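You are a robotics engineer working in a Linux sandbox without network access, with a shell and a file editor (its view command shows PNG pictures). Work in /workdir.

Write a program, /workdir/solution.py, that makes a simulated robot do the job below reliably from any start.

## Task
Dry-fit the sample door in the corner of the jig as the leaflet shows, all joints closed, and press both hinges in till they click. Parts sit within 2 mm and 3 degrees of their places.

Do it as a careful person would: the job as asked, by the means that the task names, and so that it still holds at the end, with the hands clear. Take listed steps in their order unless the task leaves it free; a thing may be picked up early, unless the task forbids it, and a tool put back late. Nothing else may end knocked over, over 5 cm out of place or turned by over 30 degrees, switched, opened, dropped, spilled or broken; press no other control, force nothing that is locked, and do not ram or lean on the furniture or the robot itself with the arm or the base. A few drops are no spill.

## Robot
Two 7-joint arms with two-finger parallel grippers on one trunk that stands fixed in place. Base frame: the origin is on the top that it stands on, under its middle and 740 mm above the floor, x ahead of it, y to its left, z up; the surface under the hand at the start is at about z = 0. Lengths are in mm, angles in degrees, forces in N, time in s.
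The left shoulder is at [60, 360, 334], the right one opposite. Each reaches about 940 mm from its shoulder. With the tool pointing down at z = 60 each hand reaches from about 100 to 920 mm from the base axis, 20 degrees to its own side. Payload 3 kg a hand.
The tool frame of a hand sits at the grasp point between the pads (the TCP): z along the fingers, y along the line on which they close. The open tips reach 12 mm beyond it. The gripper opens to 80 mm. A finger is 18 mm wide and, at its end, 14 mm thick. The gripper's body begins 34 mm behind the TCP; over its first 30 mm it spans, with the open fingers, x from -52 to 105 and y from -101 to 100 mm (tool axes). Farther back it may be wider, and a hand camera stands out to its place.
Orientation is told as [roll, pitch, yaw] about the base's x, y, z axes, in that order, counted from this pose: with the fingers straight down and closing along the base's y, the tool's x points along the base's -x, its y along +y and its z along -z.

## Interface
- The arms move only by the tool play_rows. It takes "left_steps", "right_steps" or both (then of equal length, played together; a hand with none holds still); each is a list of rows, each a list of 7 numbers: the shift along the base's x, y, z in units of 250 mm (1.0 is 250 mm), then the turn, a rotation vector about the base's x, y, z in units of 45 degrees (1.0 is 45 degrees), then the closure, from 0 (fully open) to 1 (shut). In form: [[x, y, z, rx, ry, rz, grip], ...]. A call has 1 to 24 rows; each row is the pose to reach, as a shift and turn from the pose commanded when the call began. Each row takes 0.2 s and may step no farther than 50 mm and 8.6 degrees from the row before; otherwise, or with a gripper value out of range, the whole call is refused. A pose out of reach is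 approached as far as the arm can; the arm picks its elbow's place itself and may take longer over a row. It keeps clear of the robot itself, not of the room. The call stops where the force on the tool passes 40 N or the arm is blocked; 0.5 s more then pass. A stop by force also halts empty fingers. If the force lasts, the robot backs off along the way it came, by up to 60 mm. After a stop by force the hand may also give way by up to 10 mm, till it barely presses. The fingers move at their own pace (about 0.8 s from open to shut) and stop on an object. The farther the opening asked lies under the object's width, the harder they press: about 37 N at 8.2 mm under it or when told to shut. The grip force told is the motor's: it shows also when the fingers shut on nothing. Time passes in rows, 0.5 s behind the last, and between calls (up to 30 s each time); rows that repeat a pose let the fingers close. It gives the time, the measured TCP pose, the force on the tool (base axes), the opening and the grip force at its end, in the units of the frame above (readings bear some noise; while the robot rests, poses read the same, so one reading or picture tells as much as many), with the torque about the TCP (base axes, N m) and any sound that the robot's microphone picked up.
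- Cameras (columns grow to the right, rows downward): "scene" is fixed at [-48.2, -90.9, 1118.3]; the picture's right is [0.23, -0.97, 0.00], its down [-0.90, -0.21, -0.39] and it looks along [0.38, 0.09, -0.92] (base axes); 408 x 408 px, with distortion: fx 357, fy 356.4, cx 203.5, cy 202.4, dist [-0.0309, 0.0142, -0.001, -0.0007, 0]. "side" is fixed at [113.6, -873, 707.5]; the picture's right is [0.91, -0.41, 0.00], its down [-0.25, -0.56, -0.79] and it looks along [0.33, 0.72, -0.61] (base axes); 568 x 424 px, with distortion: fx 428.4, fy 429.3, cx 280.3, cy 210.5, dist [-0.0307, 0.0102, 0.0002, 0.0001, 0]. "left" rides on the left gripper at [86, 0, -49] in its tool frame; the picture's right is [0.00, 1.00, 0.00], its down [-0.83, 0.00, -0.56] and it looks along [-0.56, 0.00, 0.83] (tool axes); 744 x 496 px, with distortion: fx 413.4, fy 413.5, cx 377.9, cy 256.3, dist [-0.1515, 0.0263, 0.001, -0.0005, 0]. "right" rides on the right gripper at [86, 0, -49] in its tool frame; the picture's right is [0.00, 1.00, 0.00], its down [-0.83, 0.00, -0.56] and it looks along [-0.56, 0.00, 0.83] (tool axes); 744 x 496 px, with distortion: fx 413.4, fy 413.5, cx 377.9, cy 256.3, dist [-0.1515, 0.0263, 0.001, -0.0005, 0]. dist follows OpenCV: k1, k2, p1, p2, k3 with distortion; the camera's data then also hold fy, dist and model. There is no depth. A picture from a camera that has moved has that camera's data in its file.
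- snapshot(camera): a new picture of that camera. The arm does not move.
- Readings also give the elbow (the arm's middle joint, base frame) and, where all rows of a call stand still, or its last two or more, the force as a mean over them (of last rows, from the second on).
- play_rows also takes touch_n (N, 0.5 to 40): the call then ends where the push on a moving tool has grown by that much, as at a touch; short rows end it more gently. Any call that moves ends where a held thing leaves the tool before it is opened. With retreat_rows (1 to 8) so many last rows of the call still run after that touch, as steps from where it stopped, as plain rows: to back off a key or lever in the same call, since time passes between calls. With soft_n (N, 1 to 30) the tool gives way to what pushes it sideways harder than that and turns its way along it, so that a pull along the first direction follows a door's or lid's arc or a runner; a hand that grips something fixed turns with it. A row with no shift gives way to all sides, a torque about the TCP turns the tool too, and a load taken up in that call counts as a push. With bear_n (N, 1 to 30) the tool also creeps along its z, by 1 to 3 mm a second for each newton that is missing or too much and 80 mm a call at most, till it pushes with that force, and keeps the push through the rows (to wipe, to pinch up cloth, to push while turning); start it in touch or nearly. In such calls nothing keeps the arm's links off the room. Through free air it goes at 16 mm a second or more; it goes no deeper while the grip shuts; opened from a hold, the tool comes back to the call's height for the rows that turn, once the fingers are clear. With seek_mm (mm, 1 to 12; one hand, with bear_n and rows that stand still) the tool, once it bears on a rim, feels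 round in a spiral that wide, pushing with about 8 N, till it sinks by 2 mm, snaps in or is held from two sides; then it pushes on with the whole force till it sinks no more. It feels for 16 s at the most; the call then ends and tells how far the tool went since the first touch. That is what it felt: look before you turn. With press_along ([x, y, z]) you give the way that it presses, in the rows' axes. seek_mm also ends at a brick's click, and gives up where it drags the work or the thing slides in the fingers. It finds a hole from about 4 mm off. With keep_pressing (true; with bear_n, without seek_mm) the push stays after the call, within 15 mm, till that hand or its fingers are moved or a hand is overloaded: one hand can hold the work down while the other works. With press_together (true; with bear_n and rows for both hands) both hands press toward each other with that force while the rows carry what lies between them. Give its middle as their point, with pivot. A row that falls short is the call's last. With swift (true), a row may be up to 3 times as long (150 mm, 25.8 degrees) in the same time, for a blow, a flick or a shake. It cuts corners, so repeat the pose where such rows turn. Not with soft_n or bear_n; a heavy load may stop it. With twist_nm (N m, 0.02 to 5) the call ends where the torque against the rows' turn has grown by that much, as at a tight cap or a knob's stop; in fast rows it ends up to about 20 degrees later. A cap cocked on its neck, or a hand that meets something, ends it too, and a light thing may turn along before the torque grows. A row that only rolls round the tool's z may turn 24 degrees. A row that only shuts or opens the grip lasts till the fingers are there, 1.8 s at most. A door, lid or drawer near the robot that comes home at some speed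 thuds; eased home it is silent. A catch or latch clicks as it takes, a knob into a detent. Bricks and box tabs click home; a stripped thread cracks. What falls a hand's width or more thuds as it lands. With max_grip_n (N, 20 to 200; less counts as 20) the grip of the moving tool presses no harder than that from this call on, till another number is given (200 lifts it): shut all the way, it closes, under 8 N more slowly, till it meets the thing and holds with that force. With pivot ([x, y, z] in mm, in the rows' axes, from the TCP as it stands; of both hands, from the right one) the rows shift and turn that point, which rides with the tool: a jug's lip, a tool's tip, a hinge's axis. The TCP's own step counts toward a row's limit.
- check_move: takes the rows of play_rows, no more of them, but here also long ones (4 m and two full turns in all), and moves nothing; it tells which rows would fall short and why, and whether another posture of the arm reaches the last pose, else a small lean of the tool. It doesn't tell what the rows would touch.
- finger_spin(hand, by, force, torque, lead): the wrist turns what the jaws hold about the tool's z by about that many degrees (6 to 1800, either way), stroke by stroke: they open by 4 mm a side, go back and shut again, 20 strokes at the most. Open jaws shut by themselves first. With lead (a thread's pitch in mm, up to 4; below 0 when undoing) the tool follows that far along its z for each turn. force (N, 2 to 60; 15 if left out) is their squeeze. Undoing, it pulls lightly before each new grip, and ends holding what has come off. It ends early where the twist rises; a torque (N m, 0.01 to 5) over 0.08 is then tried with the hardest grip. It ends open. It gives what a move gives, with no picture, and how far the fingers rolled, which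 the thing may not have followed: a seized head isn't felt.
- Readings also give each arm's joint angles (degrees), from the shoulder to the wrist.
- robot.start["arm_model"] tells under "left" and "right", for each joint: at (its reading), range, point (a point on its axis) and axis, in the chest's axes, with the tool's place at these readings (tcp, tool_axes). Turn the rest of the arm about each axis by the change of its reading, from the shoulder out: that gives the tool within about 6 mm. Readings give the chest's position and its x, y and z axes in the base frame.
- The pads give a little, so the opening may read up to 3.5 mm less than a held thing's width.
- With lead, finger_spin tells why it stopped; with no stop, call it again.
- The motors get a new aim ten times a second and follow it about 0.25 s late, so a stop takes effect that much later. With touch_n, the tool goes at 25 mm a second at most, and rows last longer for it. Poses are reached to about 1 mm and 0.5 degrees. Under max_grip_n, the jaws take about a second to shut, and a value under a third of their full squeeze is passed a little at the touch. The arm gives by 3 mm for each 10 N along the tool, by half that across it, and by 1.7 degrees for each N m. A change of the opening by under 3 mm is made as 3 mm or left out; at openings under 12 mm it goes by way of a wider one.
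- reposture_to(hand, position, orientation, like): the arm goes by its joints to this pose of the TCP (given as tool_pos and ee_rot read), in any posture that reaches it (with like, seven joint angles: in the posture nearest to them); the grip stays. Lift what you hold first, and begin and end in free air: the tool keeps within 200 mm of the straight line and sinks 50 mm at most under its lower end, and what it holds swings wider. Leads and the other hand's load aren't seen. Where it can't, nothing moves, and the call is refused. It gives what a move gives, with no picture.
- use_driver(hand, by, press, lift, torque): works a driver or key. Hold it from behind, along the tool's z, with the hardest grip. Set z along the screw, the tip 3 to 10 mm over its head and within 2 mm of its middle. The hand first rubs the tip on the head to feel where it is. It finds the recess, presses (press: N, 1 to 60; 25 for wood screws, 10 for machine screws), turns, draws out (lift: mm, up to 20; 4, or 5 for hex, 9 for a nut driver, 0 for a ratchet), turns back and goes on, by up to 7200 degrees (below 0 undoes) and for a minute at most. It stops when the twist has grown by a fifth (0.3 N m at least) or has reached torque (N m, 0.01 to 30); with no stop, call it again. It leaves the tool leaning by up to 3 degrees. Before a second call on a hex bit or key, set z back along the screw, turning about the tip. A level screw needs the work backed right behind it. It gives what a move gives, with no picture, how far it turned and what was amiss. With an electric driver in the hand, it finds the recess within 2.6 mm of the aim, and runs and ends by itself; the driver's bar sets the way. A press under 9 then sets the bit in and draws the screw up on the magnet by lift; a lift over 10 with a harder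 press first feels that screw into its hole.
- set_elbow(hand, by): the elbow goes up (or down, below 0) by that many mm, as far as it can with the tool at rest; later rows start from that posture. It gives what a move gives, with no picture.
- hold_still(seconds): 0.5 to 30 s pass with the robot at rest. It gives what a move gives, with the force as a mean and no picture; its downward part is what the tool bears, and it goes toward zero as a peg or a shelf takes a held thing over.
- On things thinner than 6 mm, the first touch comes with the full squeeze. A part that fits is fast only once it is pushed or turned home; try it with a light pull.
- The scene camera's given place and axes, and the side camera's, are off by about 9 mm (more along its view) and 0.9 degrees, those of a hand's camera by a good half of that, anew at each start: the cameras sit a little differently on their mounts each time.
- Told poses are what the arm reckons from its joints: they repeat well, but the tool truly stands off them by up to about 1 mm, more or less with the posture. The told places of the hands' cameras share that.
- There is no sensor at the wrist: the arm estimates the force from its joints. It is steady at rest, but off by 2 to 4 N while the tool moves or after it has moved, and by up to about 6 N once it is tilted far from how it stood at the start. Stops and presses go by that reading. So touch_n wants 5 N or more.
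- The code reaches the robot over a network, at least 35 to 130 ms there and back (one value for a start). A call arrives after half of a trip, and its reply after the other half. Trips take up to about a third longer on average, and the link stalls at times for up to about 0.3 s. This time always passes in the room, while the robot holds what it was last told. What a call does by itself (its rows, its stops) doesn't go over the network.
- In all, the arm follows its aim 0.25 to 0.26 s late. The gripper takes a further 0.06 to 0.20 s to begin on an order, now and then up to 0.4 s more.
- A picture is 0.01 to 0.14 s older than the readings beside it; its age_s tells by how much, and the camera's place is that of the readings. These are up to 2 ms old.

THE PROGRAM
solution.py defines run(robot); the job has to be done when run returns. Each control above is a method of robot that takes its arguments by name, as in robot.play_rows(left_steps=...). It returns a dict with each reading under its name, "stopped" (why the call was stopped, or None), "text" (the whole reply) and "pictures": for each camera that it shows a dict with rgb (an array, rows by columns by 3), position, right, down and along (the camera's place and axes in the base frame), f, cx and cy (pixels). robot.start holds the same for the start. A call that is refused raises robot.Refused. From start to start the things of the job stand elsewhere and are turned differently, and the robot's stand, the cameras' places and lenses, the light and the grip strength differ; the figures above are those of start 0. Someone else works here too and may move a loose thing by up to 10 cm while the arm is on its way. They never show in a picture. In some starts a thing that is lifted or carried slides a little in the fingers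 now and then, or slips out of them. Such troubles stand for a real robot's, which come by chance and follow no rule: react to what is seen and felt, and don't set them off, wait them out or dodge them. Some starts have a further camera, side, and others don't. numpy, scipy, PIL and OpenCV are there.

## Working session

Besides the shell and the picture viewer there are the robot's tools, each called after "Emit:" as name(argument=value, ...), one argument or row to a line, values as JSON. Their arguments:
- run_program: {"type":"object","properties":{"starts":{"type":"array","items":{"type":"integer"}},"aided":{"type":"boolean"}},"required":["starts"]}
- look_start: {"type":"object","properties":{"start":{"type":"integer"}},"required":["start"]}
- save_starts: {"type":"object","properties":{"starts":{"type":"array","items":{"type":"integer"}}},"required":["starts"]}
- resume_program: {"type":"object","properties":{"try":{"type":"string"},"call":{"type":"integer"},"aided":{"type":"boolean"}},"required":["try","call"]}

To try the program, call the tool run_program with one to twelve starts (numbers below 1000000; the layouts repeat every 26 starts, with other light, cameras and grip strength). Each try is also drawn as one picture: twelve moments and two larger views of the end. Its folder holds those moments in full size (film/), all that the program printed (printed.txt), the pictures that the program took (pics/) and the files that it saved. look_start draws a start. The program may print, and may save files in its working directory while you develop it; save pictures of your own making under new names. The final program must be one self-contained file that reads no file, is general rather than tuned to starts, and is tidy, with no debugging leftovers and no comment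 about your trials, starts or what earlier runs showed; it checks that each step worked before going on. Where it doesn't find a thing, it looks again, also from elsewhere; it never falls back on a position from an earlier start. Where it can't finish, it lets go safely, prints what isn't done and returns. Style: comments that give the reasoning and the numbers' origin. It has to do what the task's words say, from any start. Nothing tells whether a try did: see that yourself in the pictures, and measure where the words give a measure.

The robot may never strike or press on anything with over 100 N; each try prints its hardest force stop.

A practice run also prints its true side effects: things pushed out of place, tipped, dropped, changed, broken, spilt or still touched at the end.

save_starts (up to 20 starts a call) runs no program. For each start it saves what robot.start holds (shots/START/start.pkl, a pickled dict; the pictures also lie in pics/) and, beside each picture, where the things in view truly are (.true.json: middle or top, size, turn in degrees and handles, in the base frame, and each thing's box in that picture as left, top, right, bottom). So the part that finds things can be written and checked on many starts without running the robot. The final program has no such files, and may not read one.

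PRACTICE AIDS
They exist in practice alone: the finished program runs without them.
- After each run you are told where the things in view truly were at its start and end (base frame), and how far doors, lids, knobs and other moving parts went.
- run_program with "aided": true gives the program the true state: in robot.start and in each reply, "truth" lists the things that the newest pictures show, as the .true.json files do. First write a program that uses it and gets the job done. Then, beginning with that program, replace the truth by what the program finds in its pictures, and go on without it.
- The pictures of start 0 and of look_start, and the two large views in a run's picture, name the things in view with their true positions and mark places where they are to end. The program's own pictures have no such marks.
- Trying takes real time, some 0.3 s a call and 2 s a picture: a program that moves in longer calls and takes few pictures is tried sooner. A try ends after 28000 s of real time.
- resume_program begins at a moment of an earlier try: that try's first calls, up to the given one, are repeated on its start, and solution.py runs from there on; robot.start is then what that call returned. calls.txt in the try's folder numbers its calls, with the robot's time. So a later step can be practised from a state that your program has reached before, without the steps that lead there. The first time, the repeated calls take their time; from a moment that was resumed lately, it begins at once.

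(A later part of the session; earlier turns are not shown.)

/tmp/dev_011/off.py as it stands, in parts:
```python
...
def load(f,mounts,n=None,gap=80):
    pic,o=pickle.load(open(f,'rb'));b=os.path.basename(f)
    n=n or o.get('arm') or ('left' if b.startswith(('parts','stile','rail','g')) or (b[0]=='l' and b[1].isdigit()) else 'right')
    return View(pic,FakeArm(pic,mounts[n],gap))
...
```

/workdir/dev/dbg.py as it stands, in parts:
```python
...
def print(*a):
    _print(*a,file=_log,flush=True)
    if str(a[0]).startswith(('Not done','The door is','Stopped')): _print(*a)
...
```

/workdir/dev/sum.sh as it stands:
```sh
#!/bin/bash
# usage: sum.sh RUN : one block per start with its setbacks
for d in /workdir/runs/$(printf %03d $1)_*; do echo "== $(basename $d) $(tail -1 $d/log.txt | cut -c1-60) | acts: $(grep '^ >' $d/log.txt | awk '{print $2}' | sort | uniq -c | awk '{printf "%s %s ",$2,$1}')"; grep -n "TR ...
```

Emit:
run_program(
  starts=[173,174,175,177,178,180,181,182,183,184,186,187],
)

```text
start 173: the program ran to its end; ended at 1012 s after 640 calls; force stops 0; side effects: none; picture: runs/041_start173/film.png
truly, at the start (base frame, mm): bored stile middle [320.0, 343.0, 10.0], turned 1.0 degrees; door rail middle [284.0, 548.0, 10.0], turned -1.0 degrees; door rail middle [463.0, 541.0, 10.0], turned -2.0 degrees; plain stile middle [478.0, 445.0, 10.0], turned -2.0 degrees; beaded slat middle [191.0, -232.0, 15.0], turned -85.0 degrees; beaded slat middle [261.0, -228.0, 15.0], turned -86.0 degrees; beaded slat middle [331.0, -220.0, 15.0], turned -85.0 degrees; beaded slat middle [401.0, -216.0, 15.0], turned -86.0 degrees; cup hinge middle [639.0, -182.0, 9.0], turned -102.0 degrees; cup hinge middle [504.0, -210.0, 9.0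], turned -124.0 degrees; leaflet middle [645.0, 95.0, 133.0], turned -89.0 degrees; moisture meter middle [926.0, 30.0, 174.0], turned 0.0 degrees; battery pack middle [930.0, -280.0, 297.0], turned -130.0 degrees; palm sander middle [957.0, -247.0, 221.0], turned -130.0 degrees; sander pad middle [930.0, -280.0, 166.0], turned to -0.0 degrees (shut 0.0, open 360.0); laser measure middle [980.0, -70.0, 173.0], turned 0.0 degrees
truly, at the end (base frame, mm): bored stile middle [472.0, 106.0, 22.0], turned -90.0 degrees; door rail middle [372.0, -17.0, 22.0], turned -180.0 degrees; door rail middle [372.0, 231.0, 22.0], turned 0.0 degrees; plain stile middle [272.0, 107.0, 22.0], turned 90.0 degrees; beaded slat middle [313.0, 108.0, 21.0], turned 91.0 degrees; beaded slat middle [353.0, 107.0, 21.0], turned -89.0 degrees; beaded slat middle [393.0, 108.0, 21.0], turned -89.0 degrees; beaded slat middle [433.0, 106.0, 21.0], turned -90.0 degrees; cup hinge middle [479.0, 16.0, 61.0], turned -90.0 degrees; cup hinge middle [479.0, 196.0, 61.0], turned -90.0 degrees; leg mount middle [387.0, -552.0, 28.0], turned 0.0 degrees; leg mount middle [273.0, -552.0, 28.0], turned 0.0 degrees; leg mount middle [387.0, -472.0, 28.0], turned 0.0 degrees; leg mount middle [273.0, -472.0, 28.0], turned 0.0 degrees; drilled board middle [330.0, -512.0, 10.0], turned -90.0 degrees; toe kick clip middle [495.0, -552.0, 14.0], turned -82.0 degrees
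truly, parts that move: sander pad turns from 0 (shut) to 360 (open) degrees: -0 at the start, -0 to -0 on the way, -0 at the end
The door is closed and both hinges have clicked in.

start 174: the program ran to its end; ended at 1017 s after 683 calls; force stops 0; side effects: none; picture: runs/041_start174/film.png
truly, at the start (base frame, mm): bored stile middle [319.0, 241.0, 10.0], turned -176.0 degrees; door rail middle [272.0, 460.0, 10.0], turned 4.0 degrees; door rail middle [591.0, 367.0, 10.0], turned 103.0 degrees; plain stile middle [350.0, 351.0, 10.0], turned 8.0 degrees; beaded slat middle [220.0, -335.0, 15.0], turned -93.0 degrees; beaded slat middle [290.0, -342.0, 15.0], turned -94.0 degrees; beaded slat middle [360.0, -344.0, 15.0], turned -93.0 degrees; beaded slat middle [429.0, -351.0, 15.0], turned -94.0 degrees; cup hinge middle [597.0, -422.0, 9.0], turned -102.0 degrees; cup hinge middle [656.0, -305.0, 9.0], turned -105.0 degrees; toe kick clip middle [495.0, -571.0, 14.0], turned -96.0 degrees; leg mount middle [387.0, -572.0, 28.0], turned 0.0 degrees; leaflet middle [641.0, -17.0, 133.0], turned -92.0 degrees; slat rest middle [325.0, -342.0, 6.0], turned -94.0 degrees; toe kick clip middle [495.0, -652.0, 14.0], turned -82.0 degrees; leg mount middle [387.0, -652.0, 28.0], turned 0.0 degrees
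truly, at the end (base frame, mm): bored stile middle [472.0, 6.0, 22.0], turned -90.0 degrees; door rail middle [373.0, -117.0, 22.0], turned -180.0 degrees; door rail middle [372.0, 131.0, 22.0], turned 0.0 degrees; plain stile middle [272.0, 7.0, 22.0], turned 90.0 degrees; beaded slat middle [312.0, 8.0, 21.0], turned 91.0 degrees; beaded slat middle [352.0, 7.0, 21.0], turned 91.0 degrees; beaded slat middle [393.0, 7.0, 21.0], turned -90.0 degrees; beaded slat middle [433.0, 6.0, 21.0], turned -90.0 degrees; cup hinge middle [479.0, 96.0, 61.0], turned -90.0 degrees; cup hinge middle [479.0, -84.0, 61.0], turned -90.0 degrees; leg mount middle [273.0, -572.0, 28.0], turned 0.0 degrees; leg mount middle [387.0, -572.0, 28.0], turned 0.0 degrees; leg mount middle [273.0, -652.0, 28.0], turned 0.0 degrees; leg mount middle [387.0, -652.0, 28.0], turned 0.0 degrees; drilled board middle [330.0, -612.0, 10.0], turned -90.0 degrees; toe kick clip middle [495.0, -571.0, 14.0], turned -96.0 degrees
truly, parts that move: line laser switch turns from 0 (shut) to 50 (open) degrees: -0 at the start, -0 to -0 on the way, -0 at the end; palm sander switch turns from 0 (shut) to 50 (open) degrees: -0 at the start, -0 to -0 on the way, -0 at the end; moisture meter power button slides from 0 (shut) to 3 (open) mm: -0 at the start, -0 to -0 on the way, -0 at the end; sander pad turns from 0 (shut) to 360 (open) degrees: -0 at the start, -0 to -0 on the way, -0 at the end; laser measure read button slides from 0 (shut) to 3 (open) mm: -0 at the start, -0 to -0 on the way, -0 at the end
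The door is closed and both hinges have clicked in.

start 175: the program ran to its end; ended at 1030 s after 690 calls; force stops 0; side effects: none; picture: runs/041_start175/film.png
truly, at the start (base frame, mm): bored stile middle [347.0, 251.0, 10.0], turned -5.0 degrees; door rail middle [257.0, 428.0, 10.0], turned -1.0 degrees; door rail middle [520.0, 451.0, 10.0], turned 2.0 degrees; plain stile middle [418.0, 346.0, 10.0], turned -3.0 degrees; beaded slat middle [246.0, -377.0, 15.0], turned -72.0 degrees; beaded slat middle [313.0, -357.0, 15.0], turned -73.0 degrees; beaded slat middle [379.0, -334.0, 15.0], turned -72.0 degrees; beaded slat middle [447.0, -314.0, 15.0], turned -73.0 degrees; cup hinge middle [594.0, -296.0, 9.0], turned -98.0 degrees; cup hinge middle [647.0, -410.0, 9.0], turned -177.0 degrees; leaflet middle [654.0, 3.0, 133.0], turned -90.0 degrees; palm sander switch middle [899.0, -417.0, 223.0], turned to -0.0 degrees (shut 0.0, open 50.0); battery pack middle [930.0, -380.0, 297.0], turned -130.0 degrees; palm sander middle [958.0, -347.0, 221.0], turned -130.0 degrees; sander pad middle [930.0, -380.0, 166.0], turned to -0.0 degrees (shut 0.0, open 360.0); line laser switch middle [915.0, 40.0, 273.0], turned to -0.0 degrees (shut 0.0, open 50.0)
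truly, at the end (base frame, mm): bored stile middle [472.0, 7.0, 22.0], turned -90.0 degrees; door rail middle [373.0, -116.0, 22.0], turned -180.0 degrees; door rail middle [372.0, 131.0, 22.0], turned 0.0 degrees; plain stile middle [272.0, 7.0, 22.0], turned 90.0 degrees; beaded slat middle [312.0, 8.0, 21.0], turned -90.0 degrees; beaded slat middle [352.0, 7.0, 21.0], turned -90.0 degrees; beaded slat middle [393.0, 8.0, 21.0], turned -90.0 degrees; beaded slat middle [433.0, 7.0, 21.0], turned -90.0 degrees; cup hinge middle [479.0, -83.0, 61.0], turned -90.0 degrees; cup hinge middle [479.0, 97.0, 61.0], turned -90.0 degrees; leg mount middle [273.0, -572.0, 28.0], turned 0.0 degrees; leg mount middle [387.0, -572.0, 28.0], turned 0.0 degrees; leg mount middle [273.0, -652.0, 28.0], turned 0.0 degrees; leg mount middle [387.0, -652.0, 28.0], turned 0.0 degrees; drilled board middle [330.0, -612.0, 10.0], turned -90.0 degrees; toe kick clip middle [495.0, -571.0, 14.0], turned -96.0 degrees
truly, parts that move: palm sander switch turns from 0 (shut) to 50 (open) degrees: -0 at the start, -0 to -0 on the way, -0 at the end; sander pad turns from 0 (shut) to 360 (open) degrees: -0 at the start, -0 to -0 on the way, -0 at the end; line laser switch turns from 0 (shut) to 50 (open) degrees: -0 at the start, -0 to -0 on the way, -0 at the end; moisture meter power button slides from 0 (shut) to 3 (open) mm: -0 at the start, -0 to -0 on the way, -0 at the end; laser measure read button slides from 0 (shut) to 3 (open) mm: -0 at the start, -0 to -0 on the way, -0 at the end
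The door is closed and both hinges have clicked in.

start 177: the program ran to its end; ended at 919 s after 590 calls; force stops 0; side effects: none; picture: runs/041_start177/film.png
truly, at the start (base frame, mm): bored stile middle [350.0, 349.0, 10.0], turned 0.0 degrees; door rail middle [312.0, 529.0, 10.0], turned 9.0 degrees; door rail middle [557.0, 511.0, 10.0], turned 21.0 degrees; plain stile middle [293.0, 428.0, 10.0], turned -1.0 degrees; beaded slat middle [194.0, -265.0, 15.0], turned -80.0 degrees; beaded slat middle [263.0, -255.0, 15.0], turned -81.0 degrees; beaded slat middle [332.0, -241.0, 15.0], turned -80.0 degrees; beaded slat middle [401.0, -231.0, 15.0], turned -81.0 degrees; cup hinge middle [495.0, -147.0, 42.0], turned -70.0 degrees; cup hinge middle [637.0, -265.0, 9.0], turned -154.0 degrees; leaflet middle [654.0, 103.0, 133.0], turned -90.0 degrees; palm sander switch middle [899.0, -317.0, 223.0], turned to -0.0 degrees (shut 0.0, open 50.0); battery pack middle [930.0, -280.0, 297.0], turned -130.0 degrees; palm sander middle [957.0, -247.0, 221.0], turned -130.0 degrees; sander pad middle [930.0, -280.0, 166.0], turned to -0.0 degrees (shut 0.0, open 360.0); toe kick clip middle [495.0, -471.0, 14.0], turned -96.0 degrees
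truly, at the end (base frame, mm): bored stile middle [472.0, 107.0, 22.0], turned -90.0 degrees; door rail middle [372.0, -17.0, 22.0], turned -180.0 degrees; door rail middle [372.0, 231.0, 22.0], turned 0.0 degrees; plain stile middle [272.0, 107.0, 22.0], turned 90.0 degrees; beaded slat middle [313.0, 106.0, 21.0], turned 90.0 degrees; beaded slat middle [353.0, 108.0, 21.0], turned 90.0 degrees; beaded slat middle [393.0, 107.0, 21.0], turned -90.0 degrees; beaded slat middle [433.0, 106.0, 21.0], turned 90.0 degrees; cup hinge middle [479.0, 17.0, 61.0], turned -90.0 degrees; cup hinge middle [479.0, 197.0, 61.0], turned -90.0 degrees; leg mount middle [273.0, -552.0, 28.0], turned 0.0 degrees; leg mount middle [387.0, -552.0, 28.0], turned 0.0 degrees; leg mount middle [273.0, -472.0, 28.0], turned 0.0 degrees; leg mount middle [387.0, -472.0, 28.0], turned 0.0 degrees; drilled board middle [330.0, -512.0, 10.0], turned -90.0 degrees; toe kick clip middle [495.0, -552.0, 14.0], turned -82.0 degrees
truly, parts that move: palm sander switch turns from 0 (shut) to 50 (open) degrees: -0 at the start, -0 to -0 on the way, -0 at the end; sander pad turns from 0 (shut) to 360 (open) degrees: -0 at the start, -0 to -0 on the way, -0 at the end; line laser switch turns from 0 (shut) to 50 (open) degrees: -0 at the start, -0 to -0 on the way, -0 at the end; moisture meter power button slides from 0 (shut) to 3 (open) mm: -0 at the start, -0 to -0 on the way, -0 at the end; laser measure read button slides from 0 (shut) to 3 (open) mm: -0 at the start, -0 to -0 on the way, -0 at the end
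The door is closed and both hinges have clicked in.

start 178: the program ran to its end; ended at 1136 s after 740 calls; force stops 0; side effects: none; picture: runs/041_start178/film.png
truly, at the start (base frame, mm): bored stile middle [353.0, 350.0, 10.0], turned 1.0 degrees; door rail middle [228.0, 519.0, 10.0], turned -12.0 degrees; door rail middle [414.0, 513.0, 10.0], turned 9.0 degrees; plain stile middle [409.0, 425.0, 10.0], turned 0.0 degrees; beaded slat middle [191.0, -250.0, 15.0], turned -91.0 degrees; beaded slat middle [261.0, -254.0, 15.0], turned -93.0 degrees; beaded slat middle [331.0, -255.0, 15.0], turned -91.0 degrees; beaded slat middle [401.0, -259.0, 15.0], turned -93.0 degrees; cup hinge middle [611.0, -328.0, 9.0], turned 88.0 degrees; cup hinge middle [515.0, -188.0, 9.0], turned 116.0 degrees; leaflet middle [643.0, 101.0, 133.0], turned -90.0 degrees; palm sander switch middle [898.0, -318.0, 223.0], turned to -0.0 degrees (shut 0.0, open 50.0); battery pack middle [930.0, -280.0, 297.0], turned -130.0 degrees; palm sander middle [957.0, -247.0, 221.0], turned -130.0 degrees; sander pad middle [930.0, -280.0, 166.0], turned to -0.0 degrees (shut 0.0, open 360.0); moisture meter power button middle [895.0, 30.0, 191.0], slid to -0.0 (shut 0.0, open 3.0)
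truly, at the end (base frame, mm): bored stile middle [472.0, 107.0, 22.0], turned -90.0 degrees; door rail middle [372.0, -18.0, 22.0], turned -180.0 degrees; door rail middle [372.0, 231.0, 22.0], turned 0.0 degrees; plain stile middle [272.0, 107.0, 22.0], turned 90.0 degrees; beaded slat middle [313.0, 106.0, 21.0], turned 90.0 degrees; beaded slat middle [353.0, 108.0, 21.0], turned 90.0 degrees; beaded slat middle [393.0, 108.0, 21.0], turned -90.0 degrees; beaded slat middle [433.0, 107.0, 21.0], turned -90.0 degrees; cup hinge middle [479.0, 197.0, 61.0], turned -90.0 degrees; cup hinge middle [479.0, 17.0, 61.0], turned -90.0 degrees; leg mount middle [387.0, -552.0, 28.0], turned 0.0 degrees; leg mount middle [273.0, -552.0, 28.0], turned 0.0 degrees; leg mount middle [387.0, -472.0, 28.0], turned 0.0 degrees; leg mount middle [273.0, -472.0, 28.0], turned 0.0 degrees; drilled board middle [330.0, -512.0, 10.0], turned -90.0 degrees; toe kick clip middle [495.0, -553.0, 14.0], turned -82.0 degrees
truly, parts that move: palm sander switch turns from 0 (shut) to 50 (open) degrees: -0 at the start, -0 to -0 on the way, -0 at the end; sander pad turns from 0 (shut) to 360 (open) degrees: -0 at the start, -0 to -0 on the way, -0 at the end; moisture meter power button slides from 0 (shut) to 3 (open) mm: -0 at the start, -0 to -0 on the way, -0 at the end; line laser switch turns from 0 (shut) to 50 (open) degrees: -0 at the start, -0 to -0 on the way, -0 at the end; laser measure read button slides from 0 (shut) to 3 (open) mm: -0 at the start, -0 to -0 on the way, -0 at the end
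The door is closed and both hinges have clicked in.

start 180: the program ran to its end; ended at 1136 s after 749 calls; force stops 0; side effects: none; picture: runs/041_start180/film.png
truly, at the start (base frame, mm): bored stile middle [361.0, 247.0, 10.0], turned 1.0 degrees; door rail middle [293.0, 412.0, 10.0], turned 2.0 degrees; door rail middle [477.0, 409.0, 10.0], turned -1.0 degrees; plain stile middle [382.0, 326.0, 10.0], turned 0.0 degrees; beaded slat middle [275.0, -354.0, 15.0], turned -94.0 degrees; beaded slat middle [345.0, -362.0, 15.0], turned -95.0 degrees; beaded slat middle [415.0, -365.0, 15.0], turned -94.0 degrees; beaded slat middle [485.0, -372.0, 15.0], turned -95.0 degrees; cup hinge middle [683.0, -300.0, 9.0], turned 47.0 degrees; cup hinge middle [622.0, -467.0, 9.0], turned -36.0 degrees; leaflet middle [645.0, -6.0, 133.0], turned -89.0 degrees; line laser switch middle [915.0, 40.0, 273.0], turned to -0.0 degrees (shut 0.0, open 50.0); slat rest middle [380.0, -362.0, 6.0], turned -94.0 degrees; line laser middle [920.0, 35.0, 211.0], turned -90.0 degrees; moisture meter power button middle [895.0, -70.0, 191.0], slid to -0.0 (shut 0.0, open 3.0); moisture meter middle [926.0, -70.0, 174.0], turned 0.0 degrees
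truly, at the end (base frame, mm): bored stile middle [472.0, 7.0, 22.0], turned -90.0 degrees; door rail middle [372.0, -117.0, 22.0], turned 180.0 degrees; door rail middle [372.0, 131.0, 22.0], turned 0.0 degrees; plain stile middle [272.0, 7.0, 22.0], turned 90.0 degrees; beaded slat middle [312.0, 8.0, 21.0], turned 91.0 degrees; beaded slat middle [353.0, 6.0, 21.0], turned -89.0 degrees; beaded slat middle [393.0, 7.0, 21.0], turned -90.0 degrees; beaded slat middle [433.0, 7.0, 21.0], turned -90.0 degrees; cup hinge middle [479.0, -83.0, 61.0], turned -90.0 degrees; cup hinge middle [479.0, 97.0, 61.0], turned -90.0 degrees; leg mount middle [273.0, -572.0, 28.0], turned 0.0 degrees; leg mount middle [387.0, -572.0, 28.0], turned 0.0 degrees; leg mount middle [273.0, -652.0, 28.0], turned 0.0 degrees; leg mount middle [387.0, -652.0, 28.0], turned 0.0 degrees; drilled board middle [330.0, -612.0, 10.0], turned -90.0 degrees; toe kick clip middle [495.0, -571.0, 14.0], turned -96.0 degrees
truly, parts that move: line laser switch turns from 0 (shut) to 50 (open) degrees: -0 at the start, -0 to -0 on the way, -0 at the end; moisture meter power button slides from 0 (shut) to 3 (open) mm: -0 at the start, -0 to -0 on the way, -0 at the end; palm sander switch turns from 0 (shut) to 50 (open) degrees: -0 at the start, -0 to -0 on the way, -0 at the end; laser measure read button slides from 0 (shut) to 3 (open) mm: -0 at the start, -0 to -0 on the way, -0 at the end; sander pad turns from 0 (shut) to 360 (open) degrees: -0 at the start, -0 to -0 on the way, -0 at the end
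The door is closed and both hinges have clicked in.

start 181: the program ran to its end; ended at 987 s after 660 calls; force stops 0; side effects: none; picture: runs/041_start181/film.png
truly, at the start (base frame, mm): bored stile middle [373.0, 341.0, 10.0], turned -3.0 degrees; door rail middle [261.0, 521.0, 10.0], turned 180.0 degrees; door rail middle [569.0, 535.0, 10.0], turned 3.0 degrees; plain stile middle [430.0, 432.0, 10.0], turned 2.0 degrees; beaded slat middle [189.0, -264.0, 15.0], turned -74.0 degrees; beaded slat middle [257.0, -247.0, 15.0], turned -75.0 degrees; beaded slat middle [324.0, -227.0, 15.0], turned -74.0 degrees; beaded slat middle [392.0, -210.0, 15.0], turned -75.0 degrees; cup hinge middle [598.0, -342.0, 9.0], turned 107.0 degrees; cup hinge middle [676.0, -203.0, 9.0], turned -103.0 degrees; leaflet middle [650.0, 111.0, 133.0], turned -89.0 degrees; line laser switch middle [915.0, 140.0, 273.0], turned to -0.0 degrees (shut 0.0, open 50.0); slat rest middle [290.0, -236.0, 6.0], turned -75.0 degrees; line laser middle [920.0, 135.0, 211.0], turned -90.0 degrees; battery pack middle [930.0, -280.0, 297.0], turned -130.0 degrees; moisture meter power button middle [895.0, 30.0, 191.0], slid to -0.0 (shut 0.0, open 3.0)
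truly, at the end (base frame, mm): bored stile middle [472.0, 107.0, 22.0], turned -90.0 degrees; door rail middle [372.0, -17.0, 22.0], turned -180.0 degrees; door rail middle [372.0, 231.0, 22.0], turned 0.0 degrees; plain stile middle [272.0, 107.0, 22.0], turned 90.0 degrees; beaded slat middle [312.0, 107.0, 21.0], turned 90.0 degrees; beaded slat middle [352.0, 108.0, 21.0], turned 90.0 degrees; beaded slat middle [393.0, 107.0, 21.0], turned -90.0 degrees; beaded slat middle [433.0, 108.0, 21.0], turned -90.0 degrees; cup hinge middle [479.0, 197.0, 61.0], turned -90.0 degrees; cup hinge middle [479.0, 17.0, 61.0], turned -90.0 degrees; leg mount middle [387.0, -552.0, 28.0], turned 0.0 degrees; leg mount middle [273.0, -552.0, 28.0], turned 0.0 degrees; leg mount middle [387.0, -472.0, 28.0], turned 0.0 degrees; leg mount middle [273.0, -472.0, 28.0], turned 0.0 degrees; drilled board middle [330.0, -512.0, 10.0], turned -90.0 degrees; toe kick clip middle [495.0, -552.0, 14.0], turned -82.0 degrees
truly, parts that move: line laser switch turns from 0 (shut) to 50 (open) degrees: -0 at the start, -0 to -0 on the way, -0 at the end; moisture meter power button slides from 0 (shut) to 3 (open) mm: -0 at the start, -0 to -0 on the way, -0 at the end; sander pad turns from 0 (shut) to 360 (open) degrees: -0 at the start, -0 to -0 on the way, -0 at the end; laser measure read button slides from 0 (shut) to 3 (open) mm: -0 at the start, -0 to -0 on the way, -0 at the end
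The door is closed and both hinges have clicked in.

start 182: the program ran to its end; ended at 981 s after 673 calls; force stops 0; side effects: none; picture: runs/041_start182/film.png
truly, at the start (base frame, mm): bored stile middle [335.0, 184.0, 10.0], turned -1.0 degrees; door rail middle [240.0, 395.0, 10.0], turned -6.0 degrees; door rail middle [460.0, 381.0, 10.0], turned 0.0 degrees; plain stile middle [380.0, 302.0, 10.0], turned 0.0 degrees; beaded slat middle [265.0, -380.0, 15.0], turned -92.0 degrees; beaded slat middle [335.0, -385.0, 15.0], turned -93.0 degrees; beaded slat middle [405.0, -386.0, 15.0], turned -92.0 degrees; beaded slat middle [475.0, -391.0, 15.0], turned -93.0 degrees; cup hinge middle [623.0, -335.0, 9.0], turned -67.0 degrees; cup hinge middle [601.0, -446.0, 9.0], turned 142.0 degrees; leaflet middle [642.0, -50.0, 133.0], turned -90.0 degrees; slat rest middle [370.0, -384.0, 6.0], turned -93.0 degrees; toe kick clip middle [495.0, -621.0, 14.0], turned -96.0 degrees; leg mount middle [387.0, -622.0, 28.0], turned 0.0 degrees; line laser middle [920.0, -15.0, 211.0], turned -90.0 degrees; palm sander switch middle [898.0, -468.0, 223.0], turned to -0.0 degrees (shut 0.0, open 50.0)
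truly, at the end (base frame, mm): bored stile middle [472.0, -43.0, 22.0], turned -90.0 degrees; door rail middle [372.0, -167.0, 22.0], turned -180.0 degrees; door rail middle [372.0, 81.0, 22.0], turned 0.0 degrees; plain stile middle [272.0, -43.0, 22.0], turned 90.0 degrees; beaded slat middle [313.0, -44.0, 21.0], turned 90.0 degrees; beaded slat middle [353.0, -43.0, 21.0], turned -90.0 degrees; beaded slat middle [393.0, -43.0, 21.0], turned 90.0 degrees; beaded slat middle [433.0, -43.0, 21.0], turned -90.0 degrees; cup hinge middle [479.0, -133.0, 61.0], turned -90.0 degrees; cup hinge middle [479.0, 47.0, 61.0], turned -90.0 degrees; leg mount middle [387.0, -622.0, 28.0], turned 0.0 degrees; leg mount middle [273.0, -622.0, 28.0], turned 0.0 degrees; leg mount middle [387.0, -702.0, 28.0], turned 0.0 degrees; leg mount middle [273.0, -702.0, 28.0], turned 0.0 degrees; drilled board middle [330.0, -662.0, 10.0], turned -90.0 degrees; toe kick clip middle [495.0, -621.0, 14.0], turned -96.0 degrees
truly, parts that move: palm sander switch turns from 0 (shut) to 50 (open) degrees: -0 at the start, -0 to -0 on the way, -0 at the end; moisture meter power button slides from 0 (shut) to 3 (open) mm: -0 at the start, -0 to -0 on the way, -0 at the end; laser measure read button slides from 0 (shut) to 3 (open) mm: -0 at the start, -0 to -0 on the way, -0 at the end; sander pad turns from 0 (shut) to 360 (open) degrees: -0 at the start, -0 to -0 on the way, -0 at the end
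The door is closed and both hinges have clicked in.

start 183: the program ran to its end; ended at 1118 s after 745 calls; force stops 0; side effects: none; picture: runs/041_start183/film.png
truly, at the start (base frame, mm): bored stile middle [265.0, 252.0, 10.0], turned 7.0 degrees; door rail middle [309.0, 450.0, 10.0], turned 2.0 degrees; door rail middle [548.0, 436.0, 10.0], turned -7.0 degrees; plain stile middle [346.0, 347.0, 10.0], turned -1.0 degrees; beaded slat middle [216.0, -302.0, 15.0], turned -114.0 degrees; beaded slat middle [279.0, -333.0, 15.0], turned -115.0 degrees; beaded slat middle [343.0, -360.0, 15.0], turned -114.0 degrees; beaded slat middle [406.0, -391.0, 15.0], turned -115.0 degrees; cup hinge middle [556.0, -323.0, 9.0], turned 32.0 degrees; cup hinge middle [563.0, -476.0, 9.0], turned 108.0 degrees; leaflet middle [641.0, -24.0, 133.0], turned -93.0 degrees; line laser switch middle [915.0, 40.0, 273.0], turned to -0.0 degrees (shut 0.0, open 50.0); line laser middle [920.0, 35.0, 211.0], turned -90.0 degrees; slat rest middle [312.0, -346.0, 6.0], turned -114.0 degrees; moisture meter power button middle [895.0, -70.0, 191.0], slid to -0.0 (shut 0.0, open 3.0); moisture meter middle [926.0, -70.0, 174.0], turned 0.0 degrees
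truly, at the end (base frame, mm): bored stile middle [472.0, 6.0, 22.0], turned -90.0 degrees; door rail middle [372.0, -117.0, 22.0], turned 180.0 degrees; door rail middle [372.0, 131.0, 22.0], turned 0.0 degrees; plain stile middle [272.0, 7.0, 22.0], turned 90.0 degrees; beaded slat middle [313.0, 8.0, 21.0], turned 90.0 degrees; beaded slat middle [353.0, 7.0, 21.0], turned -90.0 degrees; beaded slat middle [393.0, 8.0, 21.0], turned -90.0 degrees; beaded slat middle [433.0, 7.0, 21.0], turned -90.0 degrees; cup hinge middle [479.0, -84.0, 61.0], turned -90.0 degrees; cup hinge middle [479.0, 96.0, 61.0], turned -90.0 degrees; leg mount middle [273.0, -572.0, 28.0], turned 0.0 degrees; leg mount middle [387.0, -572.0, 28.0], turned 0.0 degrees; leg mount middle [273.0, -652.0, 28.0], turned 0.0 degrees; leg mount middle [387.0, -652.0, 28.0], turned 0.0 degrees; drilled board middle [330.0, -612.0, 10.0], turned -90.0 degrees; toe kick clip middle [495.0, -571.0, 14.0], turned -96.0 degrees
truly, parts that move: line laser switch turns from 0 (shut) to 50 (open) degrees: -0 at the start, -0 to -0 on the way, -0 at the end; moisture meter power button slides from 0 (shut) to 3 (open) mm: -0 at the start, -0 to -0 on the way, -0 at the end; palm sander switch turns from 0 (shut) to 50 (open) degrees: -0 at the start, -0 to -0 on the way, -0 at the end; sander pad turns from 0 (shut) to 360 (open) degrees: -0 at the start, -0 to -0 on the way, -0 at the end; laser measure read button slides from 0 (shut) to 3 (open) mm: -0 at the start, -0 to -0 on the way, -0 at the end
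The door is closed and both hinges have clicked in.

start 184: the program ran to its end; ended at 969 s after 642 calls; force stops 0; side effects: none; picture: runs/041_start184/film.png
truly, at the start (base frame, mm): bored stile middle [360.0, 254.0, 10.0], turned -7.0 degrees; door rail middle [287.0, 431.0, 10.0], turned 3.0 degrees; door rail middle [564.0, 408.0, 10.0], turned 108.0 degrees; plain stile middle [332.0, 346.0, 10.0], turned -1.0 degrees; beaded slat middle [273.0, -328.0, 15.0], turned -88.0 degrees; beaded slat middle [343.0, -328.0, 15.0], turned -89.0 degrees; beaded slat middle [412.0, -324.0, 15.0], turned -88.0 degrees; beaded slat middle [482.0, -323.0, 15.0], turned -89.0 degrees; cup hinge middle [632.0, -293.0, 9.0], turned -148.0 degrees; cup hinge middle [643.0, -467.0, 9.0], turned 57.0 degrees; line laser switch middle [915.0, 40.0, 273.0], turned to -0.0 degrees (shut 0.0, open 50.0); leaflet middle [654.0, 3.0, 133.0], turned -90.0 degrees; line laser middle [920.0, 35.0, 211.0], turned -90.0 degrees; slat rest middle [377.0, -325.0, 6.0], turned -88.0 degrees; moisture meter power button middle [895.0, -70.0, 191.0], slid to -0.0 (shut 0.0, open 3.0); moisture meter middle [926.0, -70.0, 174.0], turned 0.0 degrees
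truly, at the end (base frame, mm): bored stile middle [472.0, 6.0, 22.0], turned -90.0 degrees; door rail middle [372.0, -117.0, 22.0], turned -180.0 degrees; door rail middle [372.0, 131.0, 22.0], turned 0.0 degrees; plain stile middle [272.0, 7.0, 22.0], turned 90.0 degrees; beaded slat middle [313.0, 6.0, 21.0], turned 90.0 degrees; beaded slat middle [354.0, 7.0, 21.0], turned -90.0 degrees; beaded slat middle [394.0, 6.0, 21.0], turned -90.0 degrees; beaded slat middle [434.0, 7.0, 21.0], turned -90.0 degrees; cup hinge middle [479.0, -84.0, 61.0], turned -90.0 degrees; cup hinge middle [479.0, 96.0, 61.0], turned -90.0 degrees; leg mount middle [273.0, -572.0, 28.0], turned 0.0 degrees; leg mount middle [387.0, -572.0, 28.0], turned 0.0 degrees; leg mount middle [273.0, -652.0, 28.0], turned 0.0 degrees; leg mount middle [387.0, -652.0, 28.0], turned 0.0 degrees; drilled board middle [330.0, -612.0, 10.0], turned -90.0 degrees; toe kick clip middle [495.0, -571.0, 14.0], turned -96.0 degrees
truly, parts that move: line laser switch turns from 0 (shut) to 50 (open) degrees: -0 at the start, -0 to -0 on the way, -0 at the end; moisture meter power button slides from 0 (shut) to 3 (open) mm: -0 at the start, -0 to -0 on the way, -0 at the end; palm sander switch turns from 0 (shut) to 50 (open) degrees: -0 at the start, -0 to -0 on the way, -0 at the end; laser measure read button slides from 0 (shut) to 3 (open) mm: -0 at the start, -0 to -0 on the way, -0 at the end; sander pad turns from 0 (shut) to 360 (open) degrees: -0 at the start, -0 to -0 on the way, -0 at the end
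The door is closed and both hinges have clicked in.

start 186: the program ran to its end; ended at 1140 s after 714 calls; force stops 0; side effects: none; picture: runs/041_start186/film.png
truly, at the start (base frame, mm): bored stile middle [332.0, 349.0, 10.0], turned 4.0 degrees; door rail middle [146.0, 525.0, 10.0], turned 21.0 degrees; door rail middle [492.0, 548.0, 10.0], turned 3.0 degrees; plain stile middle [404.0, 439.0, 10.0], turned -2.0 degrees; beaded slat middle [198.0, -263.0, 15.0], turned -73.0 degrees; beaded slat middle [266.0, -245.0, 15.0], turned -74.0 degrees; beaded slat middle [332.0, -223.0, 15.0], turned -73.0 degrees; beaded slat middle [400.0, -205.0, 15.0], turned -74.0 degrees; cup hinge middle [507.0, -369.0, 9.0], turned -75.0 degrees; cup hinge middle [579.0, -194.0, 9.0], turned -65.0 degrees; leaflet middle [647.0, 95.0, 133.0], turned -90.0 degrees; line laser middle [920.0, 135.0, 211.0], turned -90.0 degrees; slat rest middle [299.0, -233.0, 6.0], turned -73.0 degrees; moisture meter power button middle [895.0, 30.0, 191.0], slid to -0.0 (shut 0.0, open 3.0); palm sander middle [957.0, -247.0, 221.0], turned -130.0 degrees; sander pad middle [930.0, -280.0, 166.0], turned to -0.0 degrees (shut 0.0, open 360.0)
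truly, at the end (base frame, mm): bored stile middle [472.0, 106.0, 22.0], turned -90.0 degrees; door rail middle [372.0, -17.0, 22.0], turned -180.0 degrees; door rail middle [372.0, 231.0, 22.0], turned 0.0 degrees; plain stile middle [272.0, 107.0, 22.0], turned 90.0 degrees; beaded slat middle [312.0, 106.0, 21.0], turned 91.0 degrees; beaded slat middle [353.0, 107.0, 21.0], turned 91.0 degrees; beaded slat middle [393.0, 108.0, 21.0], turned -89.0 degrees; beaded slat middle [433.0, 107.0, 21.0], turned -89.0 degrees; cup hinge middle [479.0, 196.0, 61.0], turned -90.0 degrees; cup hinge middle [479.0, 16.0, 61.0], turned -90.0 degrees; leg mount middle [387.0, -552.0, 28.0], turned 0.0 degrees; leg mount middle [273.0, -552.0, 28.0], turned 0.0 degrees; leg mount middle [387.0, -472.0, 28.0], turned 0.0 degrees; leg mount middle [273.0, -472.0, 28.0], turned 0.0 degrees; drilled board middle [330.0, -512.0, 10.0], turned -90.0 degrees; toe kick clip middle [495.0, -553.0, 14.0], turned -82.0 degrees
truly, parts that move: moisture meter power button slides from 0 (shut) to 3 (open) mm: -0 at the start, -0 to -0 on the way, -0 at the end; sander pad turns from 0 (shut) to 360 (open) degrees: -0 at the start, -0 to -0 on the way, -0 at the end
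The door is closed and both hinges have clicked in.

start 187: the program ran to its end; ended at 1076 s after 728 calls; force stops 0; side effects: none; picture: runs/041_start187/film.png
truly, at the start (base frame, mm): bored stile middle [363.0, 244.0, 10.0], turned -4.0 degrees; door rail middle [302.0, 441.0, 10.0], turned -5.0 degrees; door rail middle [534.0, 429.0, 10.0], turned 0.0 degrees; plain stile middle [395.0, 341.0, 10.0], turned -5.0 degrees; beaded slat middle [268.0, -346.0, 15.0], turned -98.0 degrees; beaded slat middle [337.0, -358.0, 15.0], turned -99.0 degrees; beaded slat middle [407.0, -366.0, 15.0], turned -98.0 degrees; beaded slat middle [476.0, -378.0, 15.0], turned -99.0 degrees; cup hinge middle [594.0, -414.0, 9.0], turned -54.0 degrees; cup hinge middle [628.0, -285.0, 9.0], turned 151.0 degrees; slat rest middle [372.0, -361.0, 6.0], turned -98.0 degrees; leaflet middle [642.0, -11.0, 133.0], turned -91.0 degrees; toe kick clip middle [495.0, -571.0, 14.0], turned -96.0 degrees; leg mount middle [387.0, -572.0, 28.0], turned 0.0 degrees; leg mount middle [273.0, -572.0, 28.0], turned 0.0 degrees; drilled board middle [330.0, -612.0, 10.0], turned -90.0 degrees
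truly, at the end (base frame, mm): bored stile middle [472.0, 7.0, 22.0], turned -90.0 degrees; door rail middle [372.0, -116.0, 22.0], turned -180.0 degrees; door rail middle [372.0, 131.0, 22.0], turned 0.0 degrees; plain stile middle [272.0, 7.0, 22.0], turned 90.0 degrees; beaded slat middle [313.0, 7.0, 21.0], turned 91.0 degrees; beaded slat middle [353.0, 7.0, 21.0], turned -89.0 degrees; beaded slat middle [393.0, 7.0, 21.0], turned -89.0 degrees; beaded slat middle [433.0, 7.0, 21.0], turned -89.0 degrees; cup hinge middle [479.0, 97.0, 61.0], turned -90.0 degrees; cup hinge middle [479.0, -83.0, 61.0], turned -90.0 degrees; leg mount middle [273.0, -572.0, 28.0], turned 0.0 degrees; leg mount middle [387.0, -572.0, 28.0], turned 0.0 degrees; leg mount middle [273.0, -652.0, 28.0], turned 0.0 degrees; leg mount middle [387.0, -652.0, 28.0], turned 0.0 degrees; drilled board middle [330.0, -612.0, 10.0], turned -90.0 degrees; toe kick clip middle [495.0, -571.0, 14.0], turned -96.0 degrees
truly, parts that move: moisture meter power button slides from 0 (shut) to 3 (open) mm: -0 at the start, -0 to -0 on the way, -0 at the end; palm sander switch turns from 0 (shut) to 50 (open) degrees: -0 at the start, -0 to -0 on the way, -0 at the end; laser measure read button slides from 0 (shut) to 3 (open) mm: -0 at the start, -0 to -0 on the way, -0 at the end; sander pad turns from 0 (shut) to 360 (open) degrees: -0 at the start, -0 to -0 on the way, -0 at the end
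The door is closed and both hinges have clicked in.
```

```bash
cd /workdir; dev/sum.sh 41 2>/dev/null | grep -v REVIEW | sed 's/The door is closed and both hinges have clicked in./OK/' | cut -c1-130; grep -h "slat 1 offset" runs/041_start184/log.txt | tail -2; grep REVIEW runs/041_start184/log.txt | cut -c1-150
```

```text
== 041_start173 OK | acts: lay 8 press_in 2 push 4 slide 6 stage 2 stand_up 2 
== 041_start174 OK | acts: lay 9 press_in 2 push 9 search 1 slide 5 stage 2 stand_up 2 
17:  TROUBLE the fingers met something on their way down
126:  TROUBLE no arm reaches there
129:  TROUBLE no arm reaches there
== 041_start175 OK | acts: lay 8 press_in 2 push 5 slide 6 stage 2 stand_up 2 
== 041_start177 OK | acts: lay 8 press_in 2 push 4 slide 4 stage 1 stand_up 1 
== 041_start178 OK | acts: lay 14 press_in 2 push 4 slide 4 stage 2 stand_up 2 
80:  TROUBLE the left arm finds no way to [152. 302. 100.]
89:  TROUBLE the rail is not where it was
96:  TROUBLE the rail is not where it was
103:  TROUBLE the rail is not where it was
112:  TROUBLE the rail is not where it was
119:  TROUBLE the rail is not where it was
== 041_start180 OK | acts: lay 9 press_in 2 push 7 search 3 slide 6 stage 3 stand_up 2 
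36:  TROUBLE the right arm was stopped: stopped (right hand): the held thing left the tool; the commanded pose
84:  TROUBLE the fingers met something on their way down
125:  TROUBLE the right hand was stopped near [-196.  473.   67.]: stopped in row 5 (right hand): the held thi
== 041_start181 OK | acts: lay 8 press_in 2 push 4 slide 5 stage 2 stand_up 2 
== 041_start182 OK | acts: lay 9 press_in 3 push 4 search 1 slide 4 stage 2 stand_up 2 
57:  TROUBLE the fingers met something on their way down
93:  TROUBLE the hinge and its bores are not clearly seen
== 041_start183 OK | acts: lay 10 press_in 3 push 9 search 3 slide 4 stage 3 stand_up 2 
53:  TROUBLE the left hand was stopped near [251. 382.  84.]: stopped in row 6 (left hand): the held thing lef
71:  TROUBLE the left hand was stopped near [ 177. -289.   74.]: stopped in row 5 (left hand): the held thing 
105:  TROUBLE the hinge and its bores are not clearly seen
129:  TROUBLE the right hand was stopped near [-63. 497.  86.]: stopped in row 7 (right hand): the held thing 
162:  TROUBLE no arm reaches there
165:  TROUBLE no arm reaches there
168:  TROUBLE no arm reaches there
171:  TROUBLE no arm reaches there
== 041_start184 OK | acts: lay 8 press_in 2 push 6 slide 5 stage 2 stand_up 2 
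110:  TROUBLE no arm reaches there
113:  TROUBLE no arm reaches there
== 041_start186 OK | acts: lay 10 press_in 2 push 5 search 3 slide 4 stage 2 stand_up 2 
18:  TROUBLE the left hand was stopped near [170. -90.  91.]: stopped in row 6 (left hand): the held thing lef
43:  TROUBLE the right arm was stopped: stopped (right hand): the held thing left the tool; the commanded pose
89:  TROUBLE the left hand was stopped near [  83. -180.   77.]: stopped in row 5 (left hand): the held thing 
== 041_start187 OK | acts: lay 8 press_in 2 push 7 search 1 slide 6 stage 2 stand_up 2 
37:  TROUBLE the first rail has jammed
74:  TROUBLE the slat 4 has jammed
144:  TROUBLE no arm reaches there
t300 slat 1 offset [26.82, 0.21, 0.0] yaw -0.19  t0.0
t312 slat 1 offset [-0.18, 0.29, 0.0] yaw -0.23  t0.0
t178 REVIEW (0.3 0.1 0.1)
t256 REVIEW (-0.4 0.1 -0.0) (-0.3 -0.1 0.1)
t318 REVIEW (0.3 -0.0 0.1) (0.4 -0.1 0.2) (0.1 0.0 -0.0)
t383 REVIEW (0.4 -0.0 0.1) (0.5 0.0 0.2) (-0.0 -0.1 -0.0) (0.1 1.2 0.2)
t448 REVIEW (-0.5 0.2 -0.0) (-0.3 -0.0 0.0) (0.0 0.3 -0.1) (-0.0 1.5 0.1) (-0.1 0.1 -0.1)
t520 REVIEW (-0.3 0.4 -0.1) (-0.4 0.2 -0.0) (0.0 0.4 -0.1) (-0.0 1.5 0.3) (-0.0 0.2 0.2) (-0.9 1.2 0.5)
t619 REVIEW (0.1 -0.2 0.1) (0.1 -0.3 0.1) (0.0 0.0 0.0) (0.0 0.0 0.0) (0.0 0.0 0.0) (-0.6 -0.0 0.4) (0.2 0.3 -0.1)
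t698 REVIEW (0.3 -0.3 0.1) (-0.0 -0.4 0.1) (0.0 0.0 0.0) (0.0 0.0 0.0) (0.0 0.0 0.0) (0.0 0.0 0.0) (0.0 0.3 -0.0) (0.5 -0.1 -0.0)
t825 REVIEW (-0.4 0.5 0.0) (-0.0 0.1 0.0) (0.0 0.0 0.0) (0.0 0.0 0.0) (0.0 0.0 0.0) (0.0 0.0 0.0) (0.0 0.7 -0.0) (0.3 0.1 0.0)
t959 REVIEW (-0.2 1.2 0.0) (-0.0 0.3 0.0) (0.0 0.0 0.0) (0.0 0.0 0.0) (0.0 0.0 0.0) (0.0 0.0 0.0) (0.0 0.7 -0.0) (0.3 0.3 0.0)
t961 REVIEW (-0.3 1.2 -0.1) (-0.0 0.3 0.0) (0.0 0.0 0.0) (0.0 0.0 0.0) (0.0 0.0 0.0) (0.0 0.0 0.0) (0.0 0.7 -0.0) (0.3 0.2 0.0)
t963 REVIEW (-0.2 1.2 0.0) (-0.0 0.3 0.0) (0.0 0.0 0.0) (0.0 0.0 0.0) (0.0 0.0 0.0) (0.0 0.0 0.0) (0.0 0.7 -0.0) (0.3 0.2 0.0)
```

```bash
cd /workdir && sed -n 76,128p runs/041_start178/log.txt | cut -c1-170 | head -60; python3 - <<'EOF'
import json,glob
f=glob.glob('/workdir/shots/0/**/*scene*.true.json',recursive=True)[0];d=json.load(open(f))
d=d if isinstance(d,list) else d.get('things',d)
print([t for t in d if 'slat' in t['name']][0])
EOF
```

```text
  REFUSED l [75, 1, -60, 156, -104, -11, 4] [12, 24, 30, 123, -22, 20, -77] own 193 room 56 it found no way there; nothing moved
  REFUSED l [75, 1, -60, 156, -104, -11, 4] [52, 7, -27, 147, -80, 7, -31] own 100 room 118 it found no way there; nothing moved
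  REFUSED l [75, 1, -60, 156, -104, -11, 4] [29, 12, 5, 138, -56, 25, -66] own 147 room 80 it found no way there; nothing moved
  REFUSED l [75, 1, -60, 156, -104, -11, 4] [6, 18, 37, 129, -33, 43, -100] own 188 room 79 it found no way there; nothing moved
  TROUBLE the left arm finds no way to [152. 302. 100.]
  move l t600 aim [127.1 111.5  61.4] d [-0.   0.5  0. ] F [-0.4 -1.2  4.9] gap 56.4 J [128, -40, -117, 154, -124, 23, 3] stopped in row 7 (left hand): the force on the t
  best measure [57] [118.8 112.4  56.4] y64.0 t22.5 moved [-6.3 -0.2  0. ] s0.73 w0.00 k0.95
t606 second rail offset [-11.48, -162.74, 15.29] yaw 63.90  t4.3
t609 REVIEW (-0.9 -0.4 0.1) (-0.8 -0.7 -0.0) (-0.0 -0.7 -0.1) (-0.0 -1.0 -0.0) (-0.0 0.9 0.0) (-1.3 0.4 -0.1)
t611 second rail offset [-11.5, -162.65, 15.29] yaw 63.75  t4.3
 > lay
  best measure [60] [117.3 114.1  46.3] y64.0 t4.3 moved [0.3 0.2 0. ] s0.63 w0.00 k0.52
  fit measure [60] [117.5 113.8  47.7] y63.8 t2.9 moved [ 0.1 -0.3  1.4] s0.67 w0.00 k0.58 
  TROUBLE the rail is not where it was
t640 second rail offset [-10.97, -163.05, 15.29] yaw 63.51  t4.3
t641 REVIEW (-0.6 0.0 0.1) (-0.3 -0.1 0.1) (0.0 -0.5 0.0) (-0.0 -0.8 -0.1) (0.0 1.1 -0.0) (-1.4 0.6 0.1)
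t647 second rail offset [-10.53, -163.13, 15.29] yaw 63.44  t4.3
 > lay
  best measure [64] [127.8 134.3  46.3] y63.9 t4.3 moved [ 9.9 21.   0. ] s0.70 w0.00 k11.26
  fit measure [64] [127.8 134.3  46.4] y63.8 t3.2 moved [ 0.  -0.   0.1] s0.71 w0.00 k63.25 
  TROUBLE the rail is not where it was
t659 second rail offset [-10.22, -162.72, 15.29] yaw 63.30  t4.3
t661 REVIEW (-0.3 -0.1 -0.0) (-0.4 -0.2 -0.1) (0.0 -0.6 0.0) (-0.0 -1.0 -0.1) (-0.0 1.0 0.1) (-1.0 0.3 -0.1)
t667 second rail offset [-10.71, -162.27, 15.29] yaw 63.82  t4.3
 > lay
  best measure [68] [126.9 132.5  46.3] y64.0 t4.3 moved [ 9.1 18.3  0. ] s0.68 w0.00 k9.63
  fit measure [68] [126.9 132.5  46.4] y63.9 t3.3 moved [0.  0.  0.1] s0.71 w0.00 k63.25 
  TROUBLE the rail is not where it was
t678 second rail offset [-10.91, -162.58, 15.29] yaw 63.77  t4.3
t684 REVIEW (-0.2 0.2 -0.0) (-0.2 0.0 -0.0) (-0.0 -0.5 -0.1) (-0.0 -0.9 -0.3) (0.0 1.0 -0.1) (-1.0 0.5 -0.0)
  best measure [71] [118.2 114.2  46.3] y63.3 t4.3 moved [0.6 0.3 0. ] s0.79 w0.50 k0.59
  fit measure [71] [118.1 113.4  46.1] y64.1 t2.2 moved [-0.1 -0.8 -0.2] s0.79 w0.50 k0.89 
t690 second rail offset [-10.27, -162.32, 15.29] yaw 63.27  t4.3
 > lay
  best measure [72] [118.8 116.7  46.3] y64.0 t4.3 moved [0.6 2.5 0. ] s0.63 w0.00 k0.59
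  fit measure [72] [118.9 116.1  48.4] y63.5 t2.0 moved [ 0.1 -0.6  2.1] s0.64 w0.14 k0.95 
  TROUBLE the rail is not where it was
t702 second rail offset [-10.99, -163.24, 15.29] yaw 63.33  t4.3
t706 REVIEW (0.3 0.1 0.0) (0.2 0.0 -0.1) (0.0 -0.8 0.0) (0.0 -1.1 0.2) (0.0 1.0 -0.1) (-0.9 0.3 -0.1)
t711 second rail offset [-10.91, -162.76, 15.29] yaw 63.74  t4.3
 > lay
  best measure [76] [127.5 133.7  46.3] y63.9 t4.3 moved [ 9.9 19.9  0. ] s0.70 w0.00 k9.99
  fit measure [76] [127.5 133.7  46.5] y63.8 t3.2 moved [ 0.  -0.   0.2] s0.74 w0.00 k63.25 
  TROUBLE the rail is not where it was
t722 second rail offset [-10.73, -162.38, 15.29] yaw 63.84  t4.3
t723 REVIEW (-0.4 -0.1 0.0) (-0.0 -0.1 0.1) (-0.0 -0.6 -0.0) (-0.0 -1.0 -0.1) (-0.0 0.9 0.1) (-1.2 0.3 0.0)
t725 second rail offset [-10.45, -162.38, 15.29] yaw 63.82  t4.3
 > lay
  best measure [80] [117.8 114.1  46.3] y63.9 t4.3 moved [-0.3  0.   0. ] s0.74 w0.00 k0.53
t751 second rail offset [21.59, 24.74, 0.0] yaw -0.22  t0.0
 > slide [0. 0.]
  best measure [83] [128.7 277.1  31. ] y0.0 t0.0 moved [-0.9  0.4  0. ] s0.83 w0.69 k0.37
t778 second rail offset [0.16, 0.64, 0.0] yaw 0.04  t0.0
{'name': 'beaded slat', 'centre': [265.0, -380.0, 15.0], 'size': [209.0, 40.0, 6.0], 'yaw': -92.0, 'tilt': 0, 'foot_top_z': [12.0, 18.0], 'box': [285, 251, 354, 282]}
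```

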